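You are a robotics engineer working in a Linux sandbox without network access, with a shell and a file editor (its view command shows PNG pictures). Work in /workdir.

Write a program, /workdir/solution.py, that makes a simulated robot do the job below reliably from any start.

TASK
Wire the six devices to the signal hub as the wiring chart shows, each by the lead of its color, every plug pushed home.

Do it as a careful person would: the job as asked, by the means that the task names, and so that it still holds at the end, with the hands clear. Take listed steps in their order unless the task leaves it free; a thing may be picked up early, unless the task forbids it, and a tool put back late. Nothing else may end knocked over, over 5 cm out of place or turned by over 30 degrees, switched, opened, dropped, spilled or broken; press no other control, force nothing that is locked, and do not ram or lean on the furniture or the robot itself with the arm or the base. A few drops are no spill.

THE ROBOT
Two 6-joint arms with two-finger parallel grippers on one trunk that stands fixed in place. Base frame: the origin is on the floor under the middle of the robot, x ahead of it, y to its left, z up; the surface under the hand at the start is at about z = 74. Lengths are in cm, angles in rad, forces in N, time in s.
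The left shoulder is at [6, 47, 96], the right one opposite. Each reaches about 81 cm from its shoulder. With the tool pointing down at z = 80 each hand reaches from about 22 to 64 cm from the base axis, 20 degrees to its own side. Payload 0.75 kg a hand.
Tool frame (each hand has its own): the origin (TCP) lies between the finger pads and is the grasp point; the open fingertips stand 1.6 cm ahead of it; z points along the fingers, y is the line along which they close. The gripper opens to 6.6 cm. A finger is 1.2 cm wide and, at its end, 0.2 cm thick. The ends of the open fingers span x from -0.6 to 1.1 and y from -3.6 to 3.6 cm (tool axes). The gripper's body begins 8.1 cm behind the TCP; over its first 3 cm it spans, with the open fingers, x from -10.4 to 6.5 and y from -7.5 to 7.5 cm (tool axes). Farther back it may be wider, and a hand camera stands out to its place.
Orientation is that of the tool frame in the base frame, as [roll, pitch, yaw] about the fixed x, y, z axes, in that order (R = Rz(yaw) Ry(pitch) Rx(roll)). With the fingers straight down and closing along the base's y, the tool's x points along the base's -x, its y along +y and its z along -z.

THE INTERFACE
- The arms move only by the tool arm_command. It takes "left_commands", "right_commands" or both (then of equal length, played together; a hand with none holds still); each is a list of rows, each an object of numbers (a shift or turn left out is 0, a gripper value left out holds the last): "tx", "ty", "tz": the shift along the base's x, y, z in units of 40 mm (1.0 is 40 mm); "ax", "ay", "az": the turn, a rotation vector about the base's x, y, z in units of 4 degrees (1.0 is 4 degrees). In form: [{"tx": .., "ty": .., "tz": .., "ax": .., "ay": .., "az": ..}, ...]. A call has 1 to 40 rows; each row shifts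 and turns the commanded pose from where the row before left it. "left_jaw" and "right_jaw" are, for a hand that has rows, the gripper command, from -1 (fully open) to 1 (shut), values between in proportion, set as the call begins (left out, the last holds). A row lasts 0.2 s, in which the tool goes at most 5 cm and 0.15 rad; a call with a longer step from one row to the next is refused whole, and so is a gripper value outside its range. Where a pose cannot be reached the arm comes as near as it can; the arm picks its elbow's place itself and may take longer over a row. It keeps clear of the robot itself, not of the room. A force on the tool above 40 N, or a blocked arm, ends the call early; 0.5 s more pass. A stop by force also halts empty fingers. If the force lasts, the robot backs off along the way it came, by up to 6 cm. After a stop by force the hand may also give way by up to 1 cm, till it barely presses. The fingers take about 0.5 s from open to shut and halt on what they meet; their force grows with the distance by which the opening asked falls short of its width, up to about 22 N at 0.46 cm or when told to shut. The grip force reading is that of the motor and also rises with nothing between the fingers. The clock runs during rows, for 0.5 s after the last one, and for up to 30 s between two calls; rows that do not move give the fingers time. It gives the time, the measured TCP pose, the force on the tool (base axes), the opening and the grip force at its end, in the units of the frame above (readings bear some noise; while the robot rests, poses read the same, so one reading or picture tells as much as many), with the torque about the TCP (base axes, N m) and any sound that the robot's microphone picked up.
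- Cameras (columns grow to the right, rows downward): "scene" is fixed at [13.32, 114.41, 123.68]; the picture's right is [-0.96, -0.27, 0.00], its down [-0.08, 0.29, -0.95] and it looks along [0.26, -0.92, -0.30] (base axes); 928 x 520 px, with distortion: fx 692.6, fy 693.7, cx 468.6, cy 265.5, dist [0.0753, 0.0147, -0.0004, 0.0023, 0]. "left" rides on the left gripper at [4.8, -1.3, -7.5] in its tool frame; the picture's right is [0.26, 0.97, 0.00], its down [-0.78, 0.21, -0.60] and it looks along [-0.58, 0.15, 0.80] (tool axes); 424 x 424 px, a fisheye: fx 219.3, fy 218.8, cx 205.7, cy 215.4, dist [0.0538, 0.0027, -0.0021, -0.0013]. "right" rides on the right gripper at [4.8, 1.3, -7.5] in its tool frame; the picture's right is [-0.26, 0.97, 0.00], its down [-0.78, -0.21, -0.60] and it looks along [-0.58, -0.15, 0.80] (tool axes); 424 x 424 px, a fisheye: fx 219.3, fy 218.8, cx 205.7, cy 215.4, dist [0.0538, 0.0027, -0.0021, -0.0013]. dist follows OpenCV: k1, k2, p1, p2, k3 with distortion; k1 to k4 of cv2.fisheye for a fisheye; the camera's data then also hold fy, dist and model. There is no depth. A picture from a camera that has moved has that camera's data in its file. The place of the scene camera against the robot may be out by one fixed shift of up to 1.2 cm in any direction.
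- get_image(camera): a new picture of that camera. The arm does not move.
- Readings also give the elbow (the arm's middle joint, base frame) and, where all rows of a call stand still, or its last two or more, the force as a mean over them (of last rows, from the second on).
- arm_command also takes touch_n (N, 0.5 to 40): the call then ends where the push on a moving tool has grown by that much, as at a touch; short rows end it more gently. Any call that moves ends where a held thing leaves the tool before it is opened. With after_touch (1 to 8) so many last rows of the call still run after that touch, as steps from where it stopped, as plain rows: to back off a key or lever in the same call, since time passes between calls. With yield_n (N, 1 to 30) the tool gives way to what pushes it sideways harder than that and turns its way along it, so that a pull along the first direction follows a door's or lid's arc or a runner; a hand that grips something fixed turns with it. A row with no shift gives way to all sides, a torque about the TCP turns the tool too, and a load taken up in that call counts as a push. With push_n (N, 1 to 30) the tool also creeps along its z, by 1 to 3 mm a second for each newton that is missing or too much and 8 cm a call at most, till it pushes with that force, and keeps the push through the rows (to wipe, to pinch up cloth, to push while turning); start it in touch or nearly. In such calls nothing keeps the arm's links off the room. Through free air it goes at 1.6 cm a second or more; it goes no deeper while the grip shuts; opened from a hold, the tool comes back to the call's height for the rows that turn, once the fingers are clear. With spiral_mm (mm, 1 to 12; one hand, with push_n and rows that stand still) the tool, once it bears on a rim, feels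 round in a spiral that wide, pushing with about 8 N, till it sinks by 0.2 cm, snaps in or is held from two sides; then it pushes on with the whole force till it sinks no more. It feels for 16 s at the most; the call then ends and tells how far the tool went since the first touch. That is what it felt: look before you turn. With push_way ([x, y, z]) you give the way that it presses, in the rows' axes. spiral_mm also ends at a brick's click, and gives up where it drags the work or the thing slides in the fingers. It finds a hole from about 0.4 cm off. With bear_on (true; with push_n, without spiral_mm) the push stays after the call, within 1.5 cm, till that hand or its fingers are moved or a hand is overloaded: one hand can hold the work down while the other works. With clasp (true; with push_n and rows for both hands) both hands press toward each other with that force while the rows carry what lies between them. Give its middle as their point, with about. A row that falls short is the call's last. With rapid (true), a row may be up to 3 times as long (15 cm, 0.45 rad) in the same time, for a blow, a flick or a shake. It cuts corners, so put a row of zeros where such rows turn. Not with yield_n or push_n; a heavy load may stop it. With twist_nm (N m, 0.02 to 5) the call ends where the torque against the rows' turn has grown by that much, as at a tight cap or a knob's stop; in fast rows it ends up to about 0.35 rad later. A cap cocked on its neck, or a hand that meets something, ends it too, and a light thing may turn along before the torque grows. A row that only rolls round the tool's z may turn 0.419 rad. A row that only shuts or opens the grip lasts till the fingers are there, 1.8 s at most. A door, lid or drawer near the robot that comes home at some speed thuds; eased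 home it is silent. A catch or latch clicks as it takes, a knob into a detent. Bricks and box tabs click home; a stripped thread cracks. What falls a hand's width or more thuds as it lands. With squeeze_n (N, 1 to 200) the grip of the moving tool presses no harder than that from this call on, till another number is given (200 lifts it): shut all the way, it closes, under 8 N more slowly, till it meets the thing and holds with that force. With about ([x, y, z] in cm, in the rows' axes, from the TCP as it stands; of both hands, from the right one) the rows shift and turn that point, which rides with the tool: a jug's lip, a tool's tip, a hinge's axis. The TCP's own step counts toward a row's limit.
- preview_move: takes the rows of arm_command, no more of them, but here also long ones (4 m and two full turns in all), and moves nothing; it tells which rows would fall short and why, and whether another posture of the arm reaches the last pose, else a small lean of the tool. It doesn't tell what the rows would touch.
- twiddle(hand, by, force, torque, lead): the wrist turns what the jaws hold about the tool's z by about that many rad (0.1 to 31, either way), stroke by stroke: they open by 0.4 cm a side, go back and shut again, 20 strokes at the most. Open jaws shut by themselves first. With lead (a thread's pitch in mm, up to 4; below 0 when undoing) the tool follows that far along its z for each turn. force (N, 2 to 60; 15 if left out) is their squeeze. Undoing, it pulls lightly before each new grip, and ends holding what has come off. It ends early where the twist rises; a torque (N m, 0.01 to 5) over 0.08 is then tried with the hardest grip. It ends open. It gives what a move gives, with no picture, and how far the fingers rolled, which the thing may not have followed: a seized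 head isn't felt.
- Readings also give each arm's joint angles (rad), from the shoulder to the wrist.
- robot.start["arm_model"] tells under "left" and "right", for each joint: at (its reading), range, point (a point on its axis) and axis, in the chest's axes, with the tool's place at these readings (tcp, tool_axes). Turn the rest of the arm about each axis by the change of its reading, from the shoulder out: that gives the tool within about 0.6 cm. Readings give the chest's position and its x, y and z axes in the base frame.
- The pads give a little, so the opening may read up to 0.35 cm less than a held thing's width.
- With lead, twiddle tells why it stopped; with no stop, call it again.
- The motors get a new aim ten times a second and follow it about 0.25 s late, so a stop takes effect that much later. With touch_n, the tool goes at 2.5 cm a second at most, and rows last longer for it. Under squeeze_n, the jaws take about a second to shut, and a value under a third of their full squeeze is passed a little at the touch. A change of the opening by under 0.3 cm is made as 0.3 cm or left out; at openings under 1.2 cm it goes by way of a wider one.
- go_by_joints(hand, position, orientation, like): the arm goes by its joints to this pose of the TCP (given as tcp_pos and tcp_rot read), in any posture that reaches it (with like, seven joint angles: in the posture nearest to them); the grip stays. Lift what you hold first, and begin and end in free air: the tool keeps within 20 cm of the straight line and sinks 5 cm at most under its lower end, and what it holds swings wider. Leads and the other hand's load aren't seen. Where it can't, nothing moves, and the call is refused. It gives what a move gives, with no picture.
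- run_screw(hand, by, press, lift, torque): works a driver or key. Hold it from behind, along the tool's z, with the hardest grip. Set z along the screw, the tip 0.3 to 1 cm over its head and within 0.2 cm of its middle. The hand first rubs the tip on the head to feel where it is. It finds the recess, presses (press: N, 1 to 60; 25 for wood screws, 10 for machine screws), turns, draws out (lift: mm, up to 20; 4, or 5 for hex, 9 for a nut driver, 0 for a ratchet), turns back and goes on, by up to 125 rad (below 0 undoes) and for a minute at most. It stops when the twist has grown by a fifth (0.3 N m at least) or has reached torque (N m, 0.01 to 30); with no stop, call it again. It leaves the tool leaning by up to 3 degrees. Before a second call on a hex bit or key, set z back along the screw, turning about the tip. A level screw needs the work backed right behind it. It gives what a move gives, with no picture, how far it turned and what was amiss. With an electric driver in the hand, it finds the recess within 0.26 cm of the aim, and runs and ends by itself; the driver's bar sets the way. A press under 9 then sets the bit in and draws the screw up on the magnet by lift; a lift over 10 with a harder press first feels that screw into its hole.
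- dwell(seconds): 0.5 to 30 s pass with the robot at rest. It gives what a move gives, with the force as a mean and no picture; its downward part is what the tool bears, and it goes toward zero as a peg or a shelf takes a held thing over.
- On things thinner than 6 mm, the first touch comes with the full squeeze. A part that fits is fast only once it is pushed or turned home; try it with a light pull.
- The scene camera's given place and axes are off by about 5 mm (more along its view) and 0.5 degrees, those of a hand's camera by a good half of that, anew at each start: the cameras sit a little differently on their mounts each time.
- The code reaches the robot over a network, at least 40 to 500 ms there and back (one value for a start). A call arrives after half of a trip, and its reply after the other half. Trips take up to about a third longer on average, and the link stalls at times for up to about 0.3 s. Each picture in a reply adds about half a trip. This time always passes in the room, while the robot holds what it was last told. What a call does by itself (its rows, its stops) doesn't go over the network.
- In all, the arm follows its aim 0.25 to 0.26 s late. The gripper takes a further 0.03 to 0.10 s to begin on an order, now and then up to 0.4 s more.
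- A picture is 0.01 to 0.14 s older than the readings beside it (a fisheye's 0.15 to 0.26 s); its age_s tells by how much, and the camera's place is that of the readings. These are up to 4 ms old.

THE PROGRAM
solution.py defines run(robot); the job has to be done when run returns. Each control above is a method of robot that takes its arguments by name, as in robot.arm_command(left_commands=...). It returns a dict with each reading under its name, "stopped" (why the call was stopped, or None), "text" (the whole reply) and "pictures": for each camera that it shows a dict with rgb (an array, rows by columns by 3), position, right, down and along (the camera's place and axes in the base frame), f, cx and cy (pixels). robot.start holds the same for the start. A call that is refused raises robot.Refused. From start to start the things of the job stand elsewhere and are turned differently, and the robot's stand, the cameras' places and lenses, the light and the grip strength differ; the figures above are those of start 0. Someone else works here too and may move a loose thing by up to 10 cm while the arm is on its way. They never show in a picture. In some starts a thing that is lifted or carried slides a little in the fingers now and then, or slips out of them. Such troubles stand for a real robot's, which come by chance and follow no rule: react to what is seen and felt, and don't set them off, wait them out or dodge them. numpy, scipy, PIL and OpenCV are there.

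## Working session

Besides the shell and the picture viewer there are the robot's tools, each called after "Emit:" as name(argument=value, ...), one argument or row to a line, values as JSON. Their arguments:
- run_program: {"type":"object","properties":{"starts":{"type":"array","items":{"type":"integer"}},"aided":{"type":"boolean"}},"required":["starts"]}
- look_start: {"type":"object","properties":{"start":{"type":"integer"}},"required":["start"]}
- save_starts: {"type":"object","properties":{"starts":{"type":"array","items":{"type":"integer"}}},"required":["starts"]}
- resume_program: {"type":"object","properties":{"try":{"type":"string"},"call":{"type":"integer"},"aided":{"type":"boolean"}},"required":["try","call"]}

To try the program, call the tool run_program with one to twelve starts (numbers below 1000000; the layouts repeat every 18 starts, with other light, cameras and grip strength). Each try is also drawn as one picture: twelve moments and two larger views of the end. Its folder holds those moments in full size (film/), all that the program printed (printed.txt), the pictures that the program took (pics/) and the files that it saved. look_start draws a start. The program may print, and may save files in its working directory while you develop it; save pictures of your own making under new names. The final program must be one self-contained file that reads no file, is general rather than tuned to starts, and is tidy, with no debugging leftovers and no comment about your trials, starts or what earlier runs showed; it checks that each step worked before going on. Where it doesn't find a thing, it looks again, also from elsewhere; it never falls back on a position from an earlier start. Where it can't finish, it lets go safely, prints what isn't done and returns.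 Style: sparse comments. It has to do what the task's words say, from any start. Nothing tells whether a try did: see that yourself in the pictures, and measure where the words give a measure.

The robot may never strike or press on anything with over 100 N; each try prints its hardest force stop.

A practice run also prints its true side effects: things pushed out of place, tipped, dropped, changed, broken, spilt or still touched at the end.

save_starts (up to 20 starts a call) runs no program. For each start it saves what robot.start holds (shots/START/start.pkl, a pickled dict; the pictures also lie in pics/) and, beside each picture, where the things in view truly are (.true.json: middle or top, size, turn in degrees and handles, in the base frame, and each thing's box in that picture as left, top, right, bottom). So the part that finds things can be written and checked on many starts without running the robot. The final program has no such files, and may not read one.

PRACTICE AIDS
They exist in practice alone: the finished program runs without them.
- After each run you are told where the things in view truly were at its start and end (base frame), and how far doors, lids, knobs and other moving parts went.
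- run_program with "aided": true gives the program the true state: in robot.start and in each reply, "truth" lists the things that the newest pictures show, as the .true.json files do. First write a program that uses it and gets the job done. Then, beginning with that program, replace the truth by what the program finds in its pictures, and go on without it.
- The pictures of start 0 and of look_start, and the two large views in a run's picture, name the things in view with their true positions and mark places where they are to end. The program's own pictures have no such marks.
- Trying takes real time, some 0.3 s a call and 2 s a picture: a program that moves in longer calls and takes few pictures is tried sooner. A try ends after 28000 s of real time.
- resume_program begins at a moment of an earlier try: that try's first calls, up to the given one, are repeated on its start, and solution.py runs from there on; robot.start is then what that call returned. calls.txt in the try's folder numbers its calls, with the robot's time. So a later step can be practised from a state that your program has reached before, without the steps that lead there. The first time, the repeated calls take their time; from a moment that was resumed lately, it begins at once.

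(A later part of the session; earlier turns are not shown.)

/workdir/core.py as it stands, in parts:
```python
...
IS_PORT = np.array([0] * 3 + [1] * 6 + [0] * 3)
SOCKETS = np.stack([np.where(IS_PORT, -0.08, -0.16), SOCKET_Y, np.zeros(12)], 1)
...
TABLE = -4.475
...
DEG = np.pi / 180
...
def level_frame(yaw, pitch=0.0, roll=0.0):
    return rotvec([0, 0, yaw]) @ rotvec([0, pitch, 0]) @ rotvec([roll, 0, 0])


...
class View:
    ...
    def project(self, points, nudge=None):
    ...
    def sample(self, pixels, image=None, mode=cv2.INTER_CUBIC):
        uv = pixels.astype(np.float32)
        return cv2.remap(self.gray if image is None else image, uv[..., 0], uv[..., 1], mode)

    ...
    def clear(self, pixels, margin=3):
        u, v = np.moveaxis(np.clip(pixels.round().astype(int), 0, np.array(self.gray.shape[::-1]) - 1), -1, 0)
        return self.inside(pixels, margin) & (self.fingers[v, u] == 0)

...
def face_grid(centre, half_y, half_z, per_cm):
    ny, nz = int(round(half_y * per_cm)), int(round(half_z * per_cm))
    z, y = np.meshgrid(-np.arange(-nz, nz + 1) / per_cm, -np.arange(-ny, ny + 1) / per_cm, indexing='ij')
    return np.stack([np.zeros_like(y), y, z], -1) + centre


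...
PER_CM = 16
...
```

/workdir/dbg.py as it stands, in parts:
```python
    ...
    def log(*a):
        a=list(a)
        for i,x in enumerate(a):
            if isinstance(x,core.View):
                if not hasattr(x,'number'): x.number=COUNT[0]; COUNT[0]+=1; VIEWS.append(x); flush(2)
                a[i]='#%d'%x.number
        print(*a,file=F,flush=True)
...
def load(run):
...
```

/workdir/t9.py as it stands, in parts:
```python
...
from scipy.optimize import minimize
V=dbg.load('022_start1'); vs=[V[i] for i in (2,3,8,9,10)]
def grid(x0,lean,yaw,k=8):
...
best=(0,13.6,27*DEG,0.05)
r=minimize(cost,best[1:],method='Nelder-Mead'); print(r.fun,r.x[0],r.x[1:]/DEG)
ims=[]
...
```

View /workdir/tmp/m1.png

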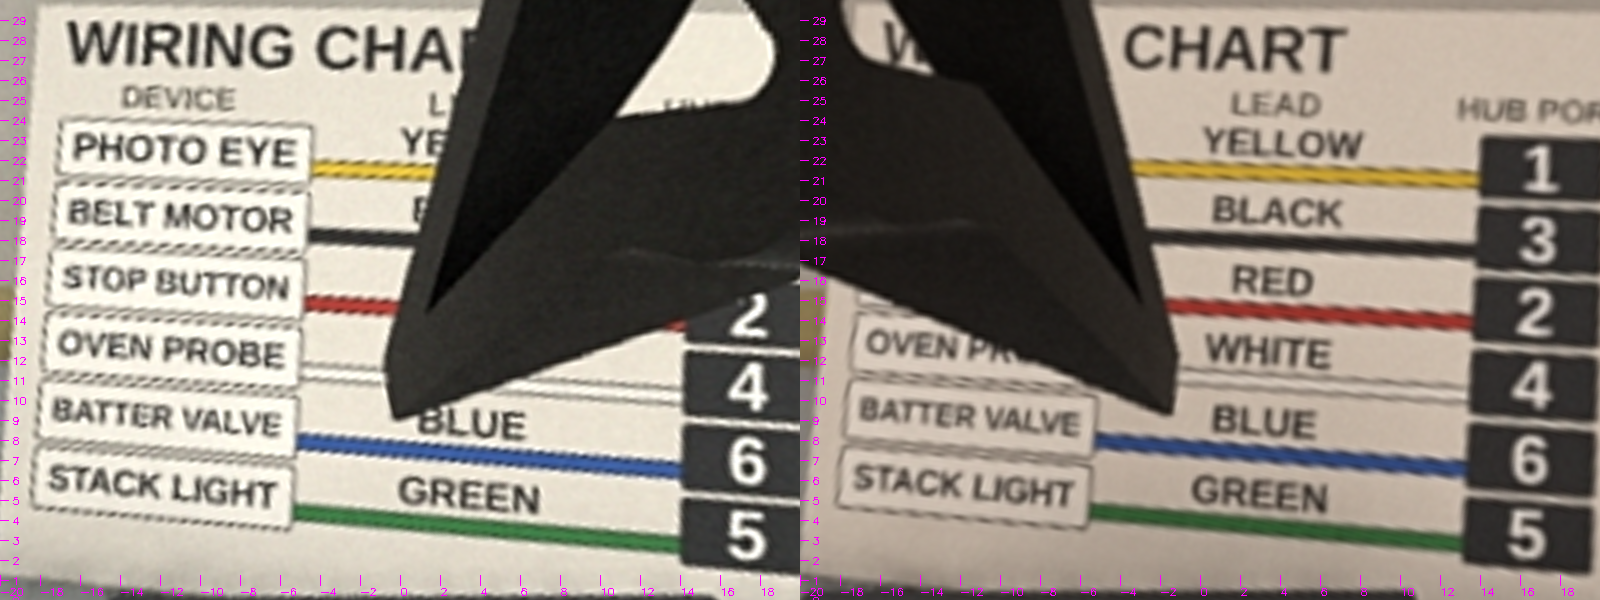

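View /workdir/tmp/m.png

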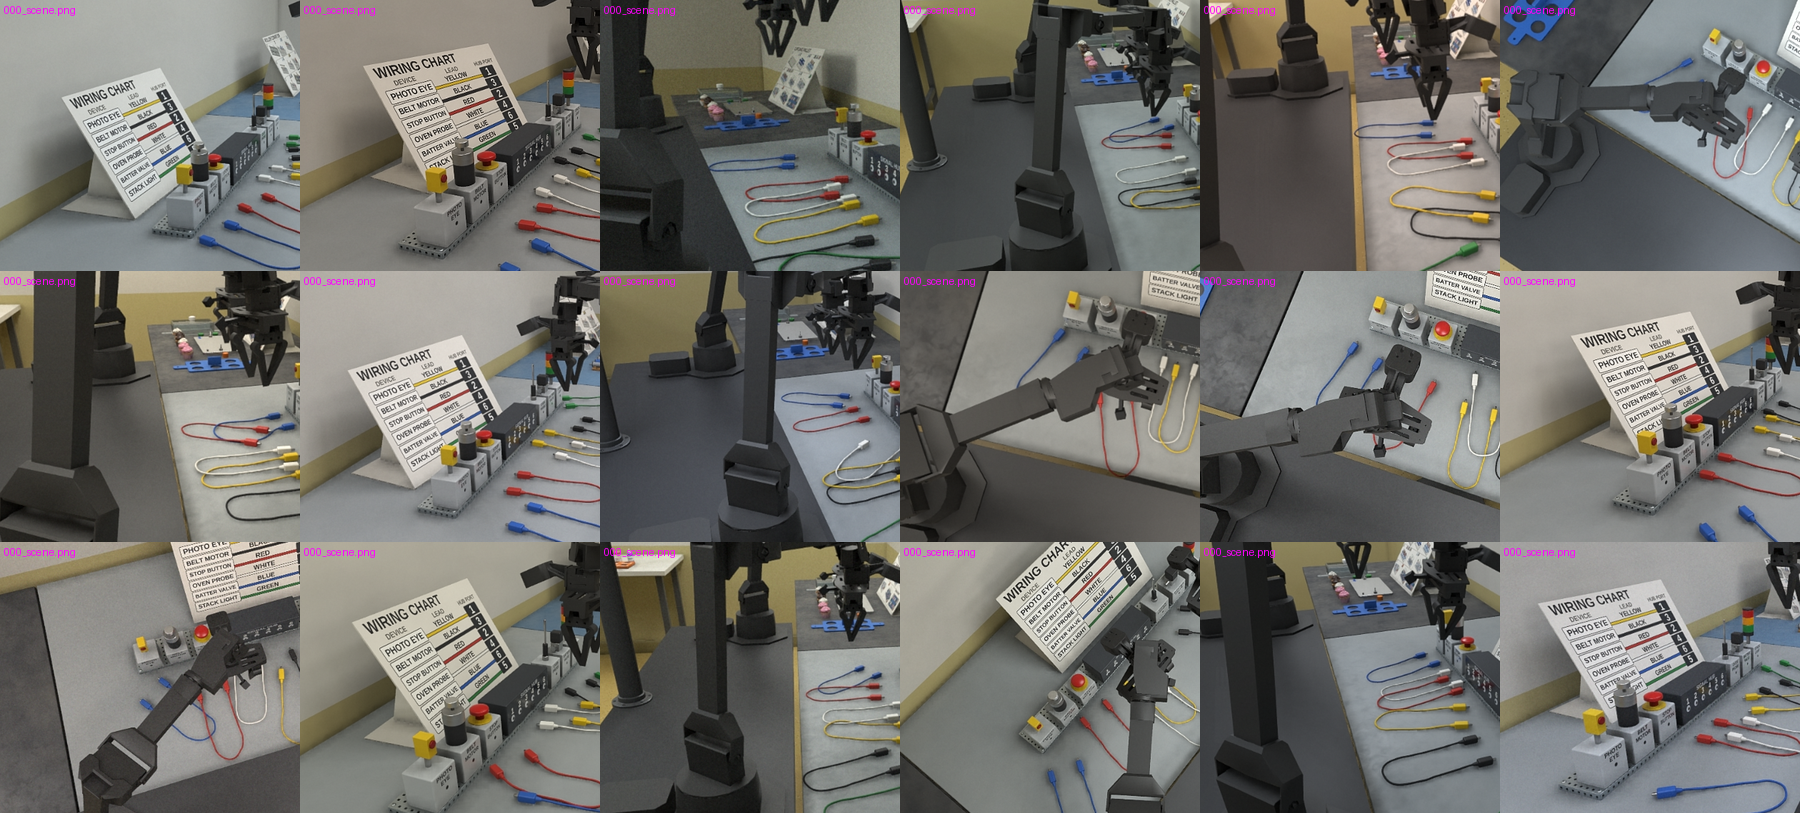

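```bash
cd /workdir && cat > t10.py <<'P'
import dbg
from plugs import *
from scipy.optimize import least_squares
V=dbg.load('022_start1'); A,B=V[2],V[8]
def old(px):
    u,v=px[0]/20-20,30-px[1]/20; l=25.76*DEG
    return level_frame(-.27*DEG)@[v*np.sin(l),-u,v*np.cos(l)]+[14.174,-2,TABLE]
obs=[(A,0,r,p) for r,p in enumerate([(313,169),(309,234),(305,303),(302,372),(298,440),(294,511)])]+[(A,1,r+3,p) for r,p in enumerate([(683,396),(682,471),(681,546)])]
obs+=[(B,1,r,p) for r,p in enumerate([(678,180),(675,251),(672,323),(669,397),(666,470),(662,545)])]+[(B,0,4,(296,440)),(B,0,5,(290,511))]
def pt(x,u,v): return np.stack([0*u,-u,v],-1)@level_frame(x[2],x[3]).T+[x[0],x[1],TABLE]
def res(x): return np.concatenate([w.project(pt(x,np.array(-4.+k*x[4]),np.array(x[5]-r*x[6])))-w.project(old(p)) for w,k,r,p in obs])
r=least_squares(res,[14,0,0,.45,18,21,3.5]); x=r.x; print(x,x[2:4]/DEG,np.abs(r.fun).max())
v,u=np.meshgrid(np.arange(32,0,-1/20),np.arange(-21,21,1/20),indexing='ij'); ims=[]
for w in (A,B):
    im=w.sample(w.project(pt(x,u,v)),w.rgb).clip(0,255).astype(np.uint8)
    for a in range(-20,21,2): cv2.putText(im,str(a),((a+21)*20,635),0,.35,(255,0,255)); cv2.line(im,((a+21)*20,605),((a+21)*20,625),(255,0,255))
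    for b in range(0,32,1): cv2.putText(im,str(b),(12,(32-b)*20+4),0,.35,(255,0,255)); cv2.line(im,(0,(32-b)*20),(8,(32-b)*20),(255,0,255))
    ims.append(im)
cv2.imwrite('tmp/m.png',np.hstack(ims)[...,::-1])
P
rm -f tmp/m.png; python3 t10.py
```

```text
[12.72 -0.3  -0.13  0.53 18.01 22.27  3.45] [-7.42 30.34] 0.3695901836010478
```

View /workdir/tmp/m.png

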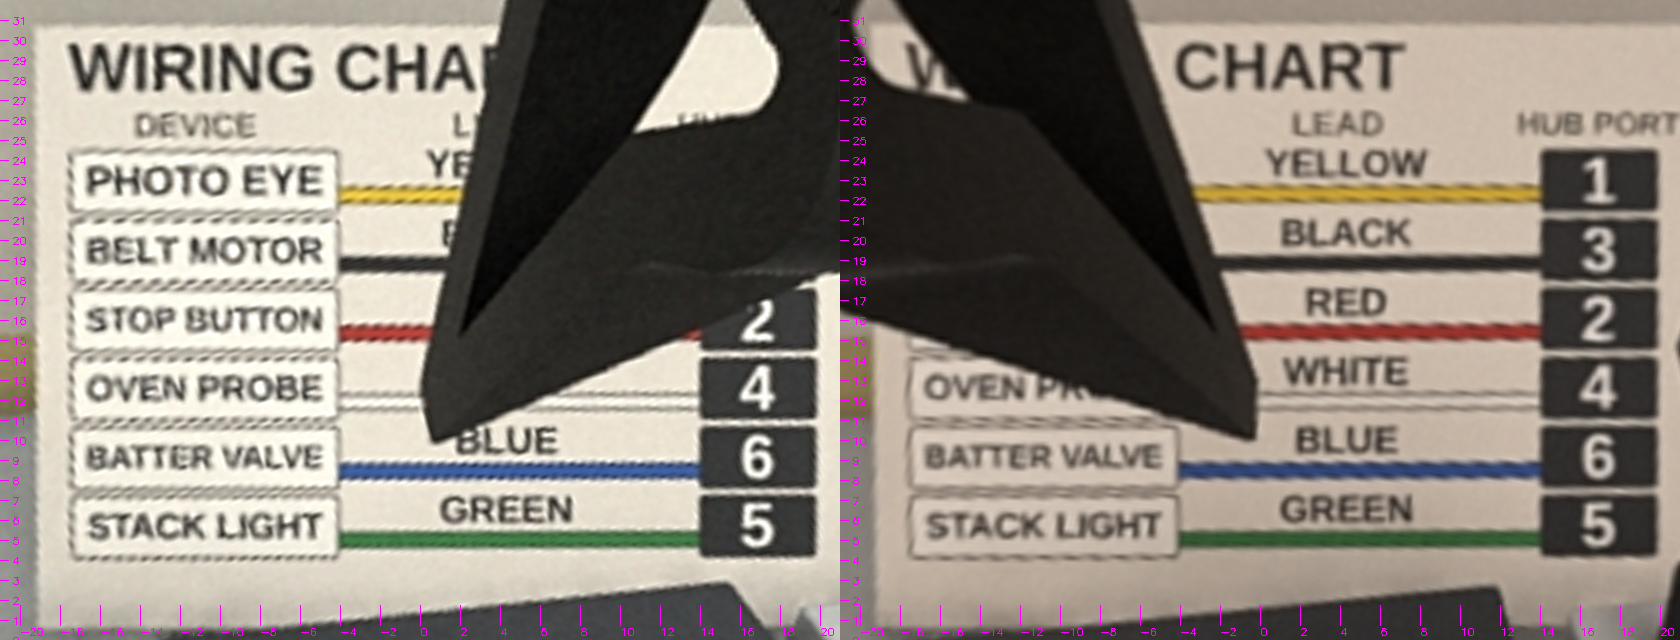

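```bash
cd /workdir && cat > chart.py <<'P'
from plugs import *
from scipy.optimize import linear_sum_assignment, minimize

# Board frame: u to the right, v up the leaning board.
BOARD_LEAN = 30 * DEG
ROW_V = 23.0 - 3.45 * np.arange(6)
NAME_U, NAME_WIDTH = -10.8, 11.8
BAR_U, BAR_DROP = 9.5, 0.73
DIGIT_U, DIGIT_HEIGHT = 16.85, 1.9
BAR_TINTS = {'red': (-0.35, -1.45, -1.5), 'yellow': (-0.1, -0.25, -1.3), 'green': (-1.35, -0.55, -1.1),
             'blue': (-1.4, -0.9, -0.3), 'white': (0, 0, 0), 'black': (-1.6, -1.6, -1.6)}


def on_board(board, u, v):
    x, y, yaw = board
    return np.stack([0 * u, -u, v], -1) @ level_frame(yaw, BOARD_LEAN).T + [x, y, TABLE]


def board_grid(board, u, v, half_u, half_v):
    _, du, dv = np.moveaxis(face_grid(np.zeros(3), half_u, half_v, PER_CM), -1, 0)
    return on_board(board, u - du, v + dv)


def find_board(views):
    """Place and turn of the chart, by the pattern of its boxes, bars and dark fields."""
    v, u = np.mgrid[2:30:0.25, -18.5:20.5:0.25]
    row = np.abs(v[..., None] - ROW_V).min(-1)
    bar = np.abs(v[..., None] - ROW_V + BAR_DROP).min(-1)
    shade = np.select([(row < 1.5) & (np.abs(u - DIGIT_U) < 2.9), (bar < 0.4) & (np.abs(u - 5) < 9),
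                       (row < 0.65) & (np.abs(u - NAME_U) < 5.9), (np.abs(v - 28.6) < 1.1) & (np.abs(u + 5) < 12.4)],
                      [0.15, 0.5, 0.65, 0.55], 1.0)

    def unlikeness(board, step):
        model, total = cv2.GaussianBlur(shade, (0, 0), 0.5 * step)[::step, ::step], 0
        for view in views:
            pixels = view.project(on_board(board, u[::step, ::step], v[::step, ::step]))
            seen = view.clear(pixels)
            if seen.mean() > 0.3:
                total -= np.corrcoef(view.sample(pixels, mode=cv2.INTER_LINEAR)[seen], model[seen])[0, 1]
        return total / len(views)

    guesses = itertools.product(np.arange(9.0, 17.5), np.arange(-6.0, 6.5), np.arange(-15, 16, 3) * DEG)
    fits = [minimize(unlikeness, guess, (1,), 'Nelder-Mead', options=dict(
        initial_simplex=guess + np.diag([0.5, 0.5, 0.03], -1)[:, :3], xatol=0.01, fatol=1e-3))
        for guess in sorted(guesses, key=lambda g: unlikeness(g, 3))[:4]]
    return min(fits, key=lambda f: f.fun).x


def patch(views, points):
    """The picture of a grid of points from the nearest view that shows them all, or None."""
    views = [v for v in views if v.clear(v.project(points)).all()]
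    if views:
        view = min(views, key=lambda v: np.linalg.norm(points.mean((0, 1)) - v.eye))
        return view.sample(view.project(points), view.rgb)


def label_grids(socket):
    """Where a port's number, or the two lines of a device's name, are printed."""
    places = [(1.75, 0.9, 0.8)] if IS_PORT[socket] else [(2.77, 2.65, 0.6), (1.47, 2.65, 0.6)]
    return [face_grid(SOCKETS[socket] + [0, 0, z], half_y, half_z, PER_CM) for z, half_y, half_z in places]


def label_template(socket, views):
    """A socket's label as it would look on the chart."""
    lines = [patch(views, grid).mean(2) for grid in label_grids(socket)]
    if IS_PORT[socket]:
        scale = DIGIT_HEIGHT / 1.2
        return cv2.resize(lines[0], None, fx=scale, fy=scale)
    words = []
    for line in lines:
        line = line / np.percentile(line, 75)
        ink = np.flatnonzero(line[3:-3].min(0) < 0.5 * (1 + line.min()))
        words.append(np.pad(line[:, ink[0]:ink[-1] + 1], ((0, 0), (3, 3)), constant_values=1))
    name = np.hstack(words)
    scale = NAME_WIDTH * PER_CM / (name.shape[1] - 6)
    return cv2.resize(name, None, fx=scale, fy=scale)


def likeness(field, template):
    return 0.0 if field is None else cv2.matchTemplate(field.mean(2), cv2.GaussianBlur(template, (0, 0), 1.5),
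                                                       cv2.TM_CCOEFF_NORMED).max()


def bar_likeness(field):
    if field is None:
        return np.zeros(6)
    shades = np.log(np.maximum(field, 0).mean(1) + 8)
    shades -= np.percentile(shades, 90, axis=0)
    middle = shades[len(shades) // 2 - 2:len(shades) // 2 + 3].mean(0)
    return np.exp(-np.linalg.norm(middle - np.array(list(BAR_TINTS.values())), axis=1))


def read_chart(chart_views, label_views):
    """Each lead's two sockets, by matching the chart's rows to the printed labels; also how clear the reading is."""
    board = find_board(chart_views)
    devices, ports = np.flatnonzero(IS_PORT == 0), np.flatnonzero(IS_PORT)
    tables = [[bar_likeness(patch(chart_views, board_grid(board, BAR_U, v - BAR_DROP, 1.5, 1.0))) for v in ROW_V]]
    for sockets, u, half_u in ((devices, NAME_U, 6.8), (ports, DIGIT_U, 2.0)):
        templates = [label_template(socket, label_views) for socket in sockets]
        fields = [patch(chart_views, board_grid(board, u, v, half_u, 1.6)) for v in ROW_V]
        tables.append([[likeness(field, template) for template in templates] for field in fields])
    columns, margins = [], []
    for table in np.array(tables):
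        columns.append(linear_sum_assignment(-table)[1])
        table = table[:, columns[-1]]
        swaps = np.diag(table) + np.diag(table)[:, None] - table - table.T
        margins.append(min((swaps + np.eye(6)).min(), np.diag(table).min() - 0.3))
    read_chart.debug = board, tables, margins  # debug
    return {list(BAR_TINTS)[c]: (int(devices[d]), int(ports[p])) for c, d, p in zip(*columns)}, min(margins)
P
cat > t11.py <<'P'
import dbg,time
from chart import *
V=dbg.load('022_start1'); C=[V[2],V[8]]; L=[V[i] for i in (4,5,6,7,11,12,13,14)]
t=time.time(); print(read_chart(C,L),time.time()-t); b,T,m=read_chart.debug; print(b,m); [print(np.array(t)) for t in T]
for v in ROW_V:
    s=np.log(patch(C,board_grid(b,BAR_U,v-BAR_DROP,1.5,1.0)).mean(1)+8); s-=np.percentile(s,90,axis=0); print(s[14:19].mean(0))
ims=[cv2.resize(patch(L,face_grid(SOCKETS[s]+[0,0,1.75],1.0,1.0,PER_CM)),None,fx=6,fy=6) for s in range(3,9)]
cv2.imwrite('tmp/m.png',np.hstack(ims))
P
rm -f tmp/m.png; python3 t11.py
```

```text
({'yellow': (0, 3), 'black': (1, 5), 'red': (2, 4), 'white': (9, 6), 'blue': (10, 8), 'green': (11, 7)}, 0.15558087825775146) 2.2944021224975586
[12.74 -0.3  -0.13] [0.41520001873867246, 0.6142442941665649, 0.15558087825775146]
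[[0.26 0.8  0.26 0.18 0.33 0.12]
 [0.34 0.16 0.37 0.28 0.08 0.78]
 [0.72 0.37 0.29 0.23 0.17 0.25]
 [0.12 0.26 0.16 0.18 0.99 0.06]
 [0.2  0.19 0.43 0.89 0.2  0.23]
 [0.28 0.31 0.84 0.43 0.18 0.3 ]]
[[0.95 0.41 0.34 0.45 0.39 0.46]
 [0.47 0.93 0.59 0.57 0.49 0.53]
 [0.47 0.64 0.94 0.5  0.49 0.5 ]
 [0.49 0.53 0.5  0.94 0.47 0.47]
 [0.52 0.49 0.45 0.53 0.91 0.49]
 [0.43 0.42 0.4  0.49 0.42 0.92]]
[[0.97 0.7  0.74 0.65 0.56 0.56]
 [0.75 0.81 0.97 0.59 0.77 0.77]
 [0.68 0.96 0.82 0.48 0.59 0.63]
 [0.63 0.61 0.65 0.98 0.58 0.7 ]
 [0.57 0.62 0.77 0.71 0.89 0.97]
 [0.58 0.59 0.77 0.57 0.97 0.9 ]]
[-0.06 -0.19 -1.08]
[-1.44 -1.46 -1.46]
[-0.33 -1.21 -1.27]
[-0.01  0.01  0.01]
[-1.29 -0.89 -0.33]
[-1.2  -0.62 -1.06][ WARN:0@2.649] global loadsave.cpp:1063 imwrite_ Unsupported depth image for selected encoder is fallbacked to CV_8U.
```

View /workdir/tmp/m.png

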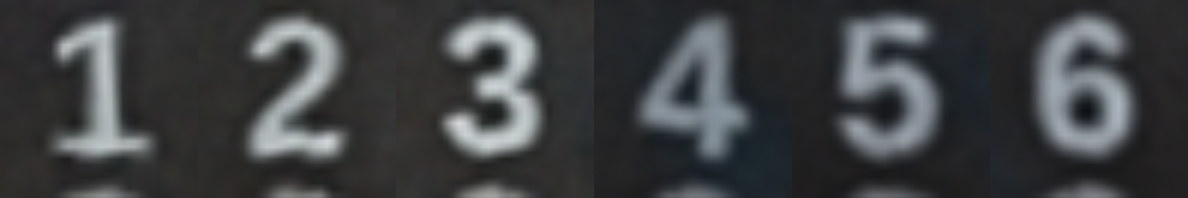

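```bash
cd /workdir && cat > t12.py <<'P'
import dbg,time
from chart import *
V=dbg.load('022_start1'); C=[V[2],V[8]]; L=[V[i] for i in (4,5,6,7,11,12,13,14)]
b=find_board(C); F=[patch(C,board_grid(b,DIGIT_U,v,2.0,1.6)).mean(2) for v in ROW_V]
for z,hz,hy in ((1.75,.8,.9),(1.85,.85,.7),(1.85,.8,.65)):
  for sc in (1.4,1.47,1.54,1.6):
    for hp in (0,4):
      f=lambda a:a-cv2.GaussianBlur(a,(0,0),hp) if hp else a
      T=[f(cv2.GaussianBlur(cv2.resize(patch(L,face_grid(SOCKETS[s]+[0,0,z],hy,hz,PER_CM)).mean(2),None,fx=sc,fy=sc),(0,0),1.5)) for s in (3,5,4,6,8,7)]
      t=np.array([[cv2.matchTemplate(f(a),k,cv2.TM_CCOEFF_NORMED).max() for k in T] for a in F]); d=np.diag(t)
      print(z,hz,hy,sc,hp,d.min().round(2),(d+d[:,None]-t-t.T+np.eye(6)).min().round(2),end=' | ')
  print()
P
python3 t12.py
```

```text
1.75 0.8 0.9 1.4 0 0.9 0.13 | 1.75 0.8 0.9 1.4 4 0.76 0.22 | 1.75 0.8 0.9 1.47 0 0.95 0.14 | 1.75 0.8 0.9 1.47 4 0.85 0.25 | 1.75 0.8 0.9 1.54 0 0.97 0.15 | 1.75 0.8 0.9 1.54 4 0.92 0.28 | 1.75 0.8 0.9 1.6 0 0.97 0.15 | 1.75 0.8 0.9 1.6 4 0.93 0.28 | 
1.85 0.85 0.7 1.4 0 0.86 0.16 | 1.85 0.85 0.7 1.4 4 0.77 0.18 | 1.85 0.85 0.7 1.47 0 0.93 0.16 | 1.85 0.85 0.7 1.47 4 0.88 0.21 | 1.85 0.85 0.7 1.54 0 0.97 0.17 | 1.85 0.85 0.7 1.54 4 0.93 0.23 | 1.85 0.85 0.7 1.6 0 0.98 0.17 | 1.85 0.85 0.7 1.6 4 0.94 0.23 | 
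1.85 0.8 0.65 1.4 0 0.85 0.2 | 1.85 0.8 0.65 1.4 4 0.73 0.19 | 1.85 0.8 0.65 1.47 0 0.94 0.2 | 1.85 0.8 0.65 1.47 4 0.87 0.22 | 1.85 0.8 0.65 1.54 0 0.97 0.2 | 1.85 0.8 0.65 1.54 4 0.94 0.23 | 1.85 0.8 0.65 1.6 0 0.97 0.19 | 1.85 0.8 0.65 1.6 4 0.95 0.23 | 
```

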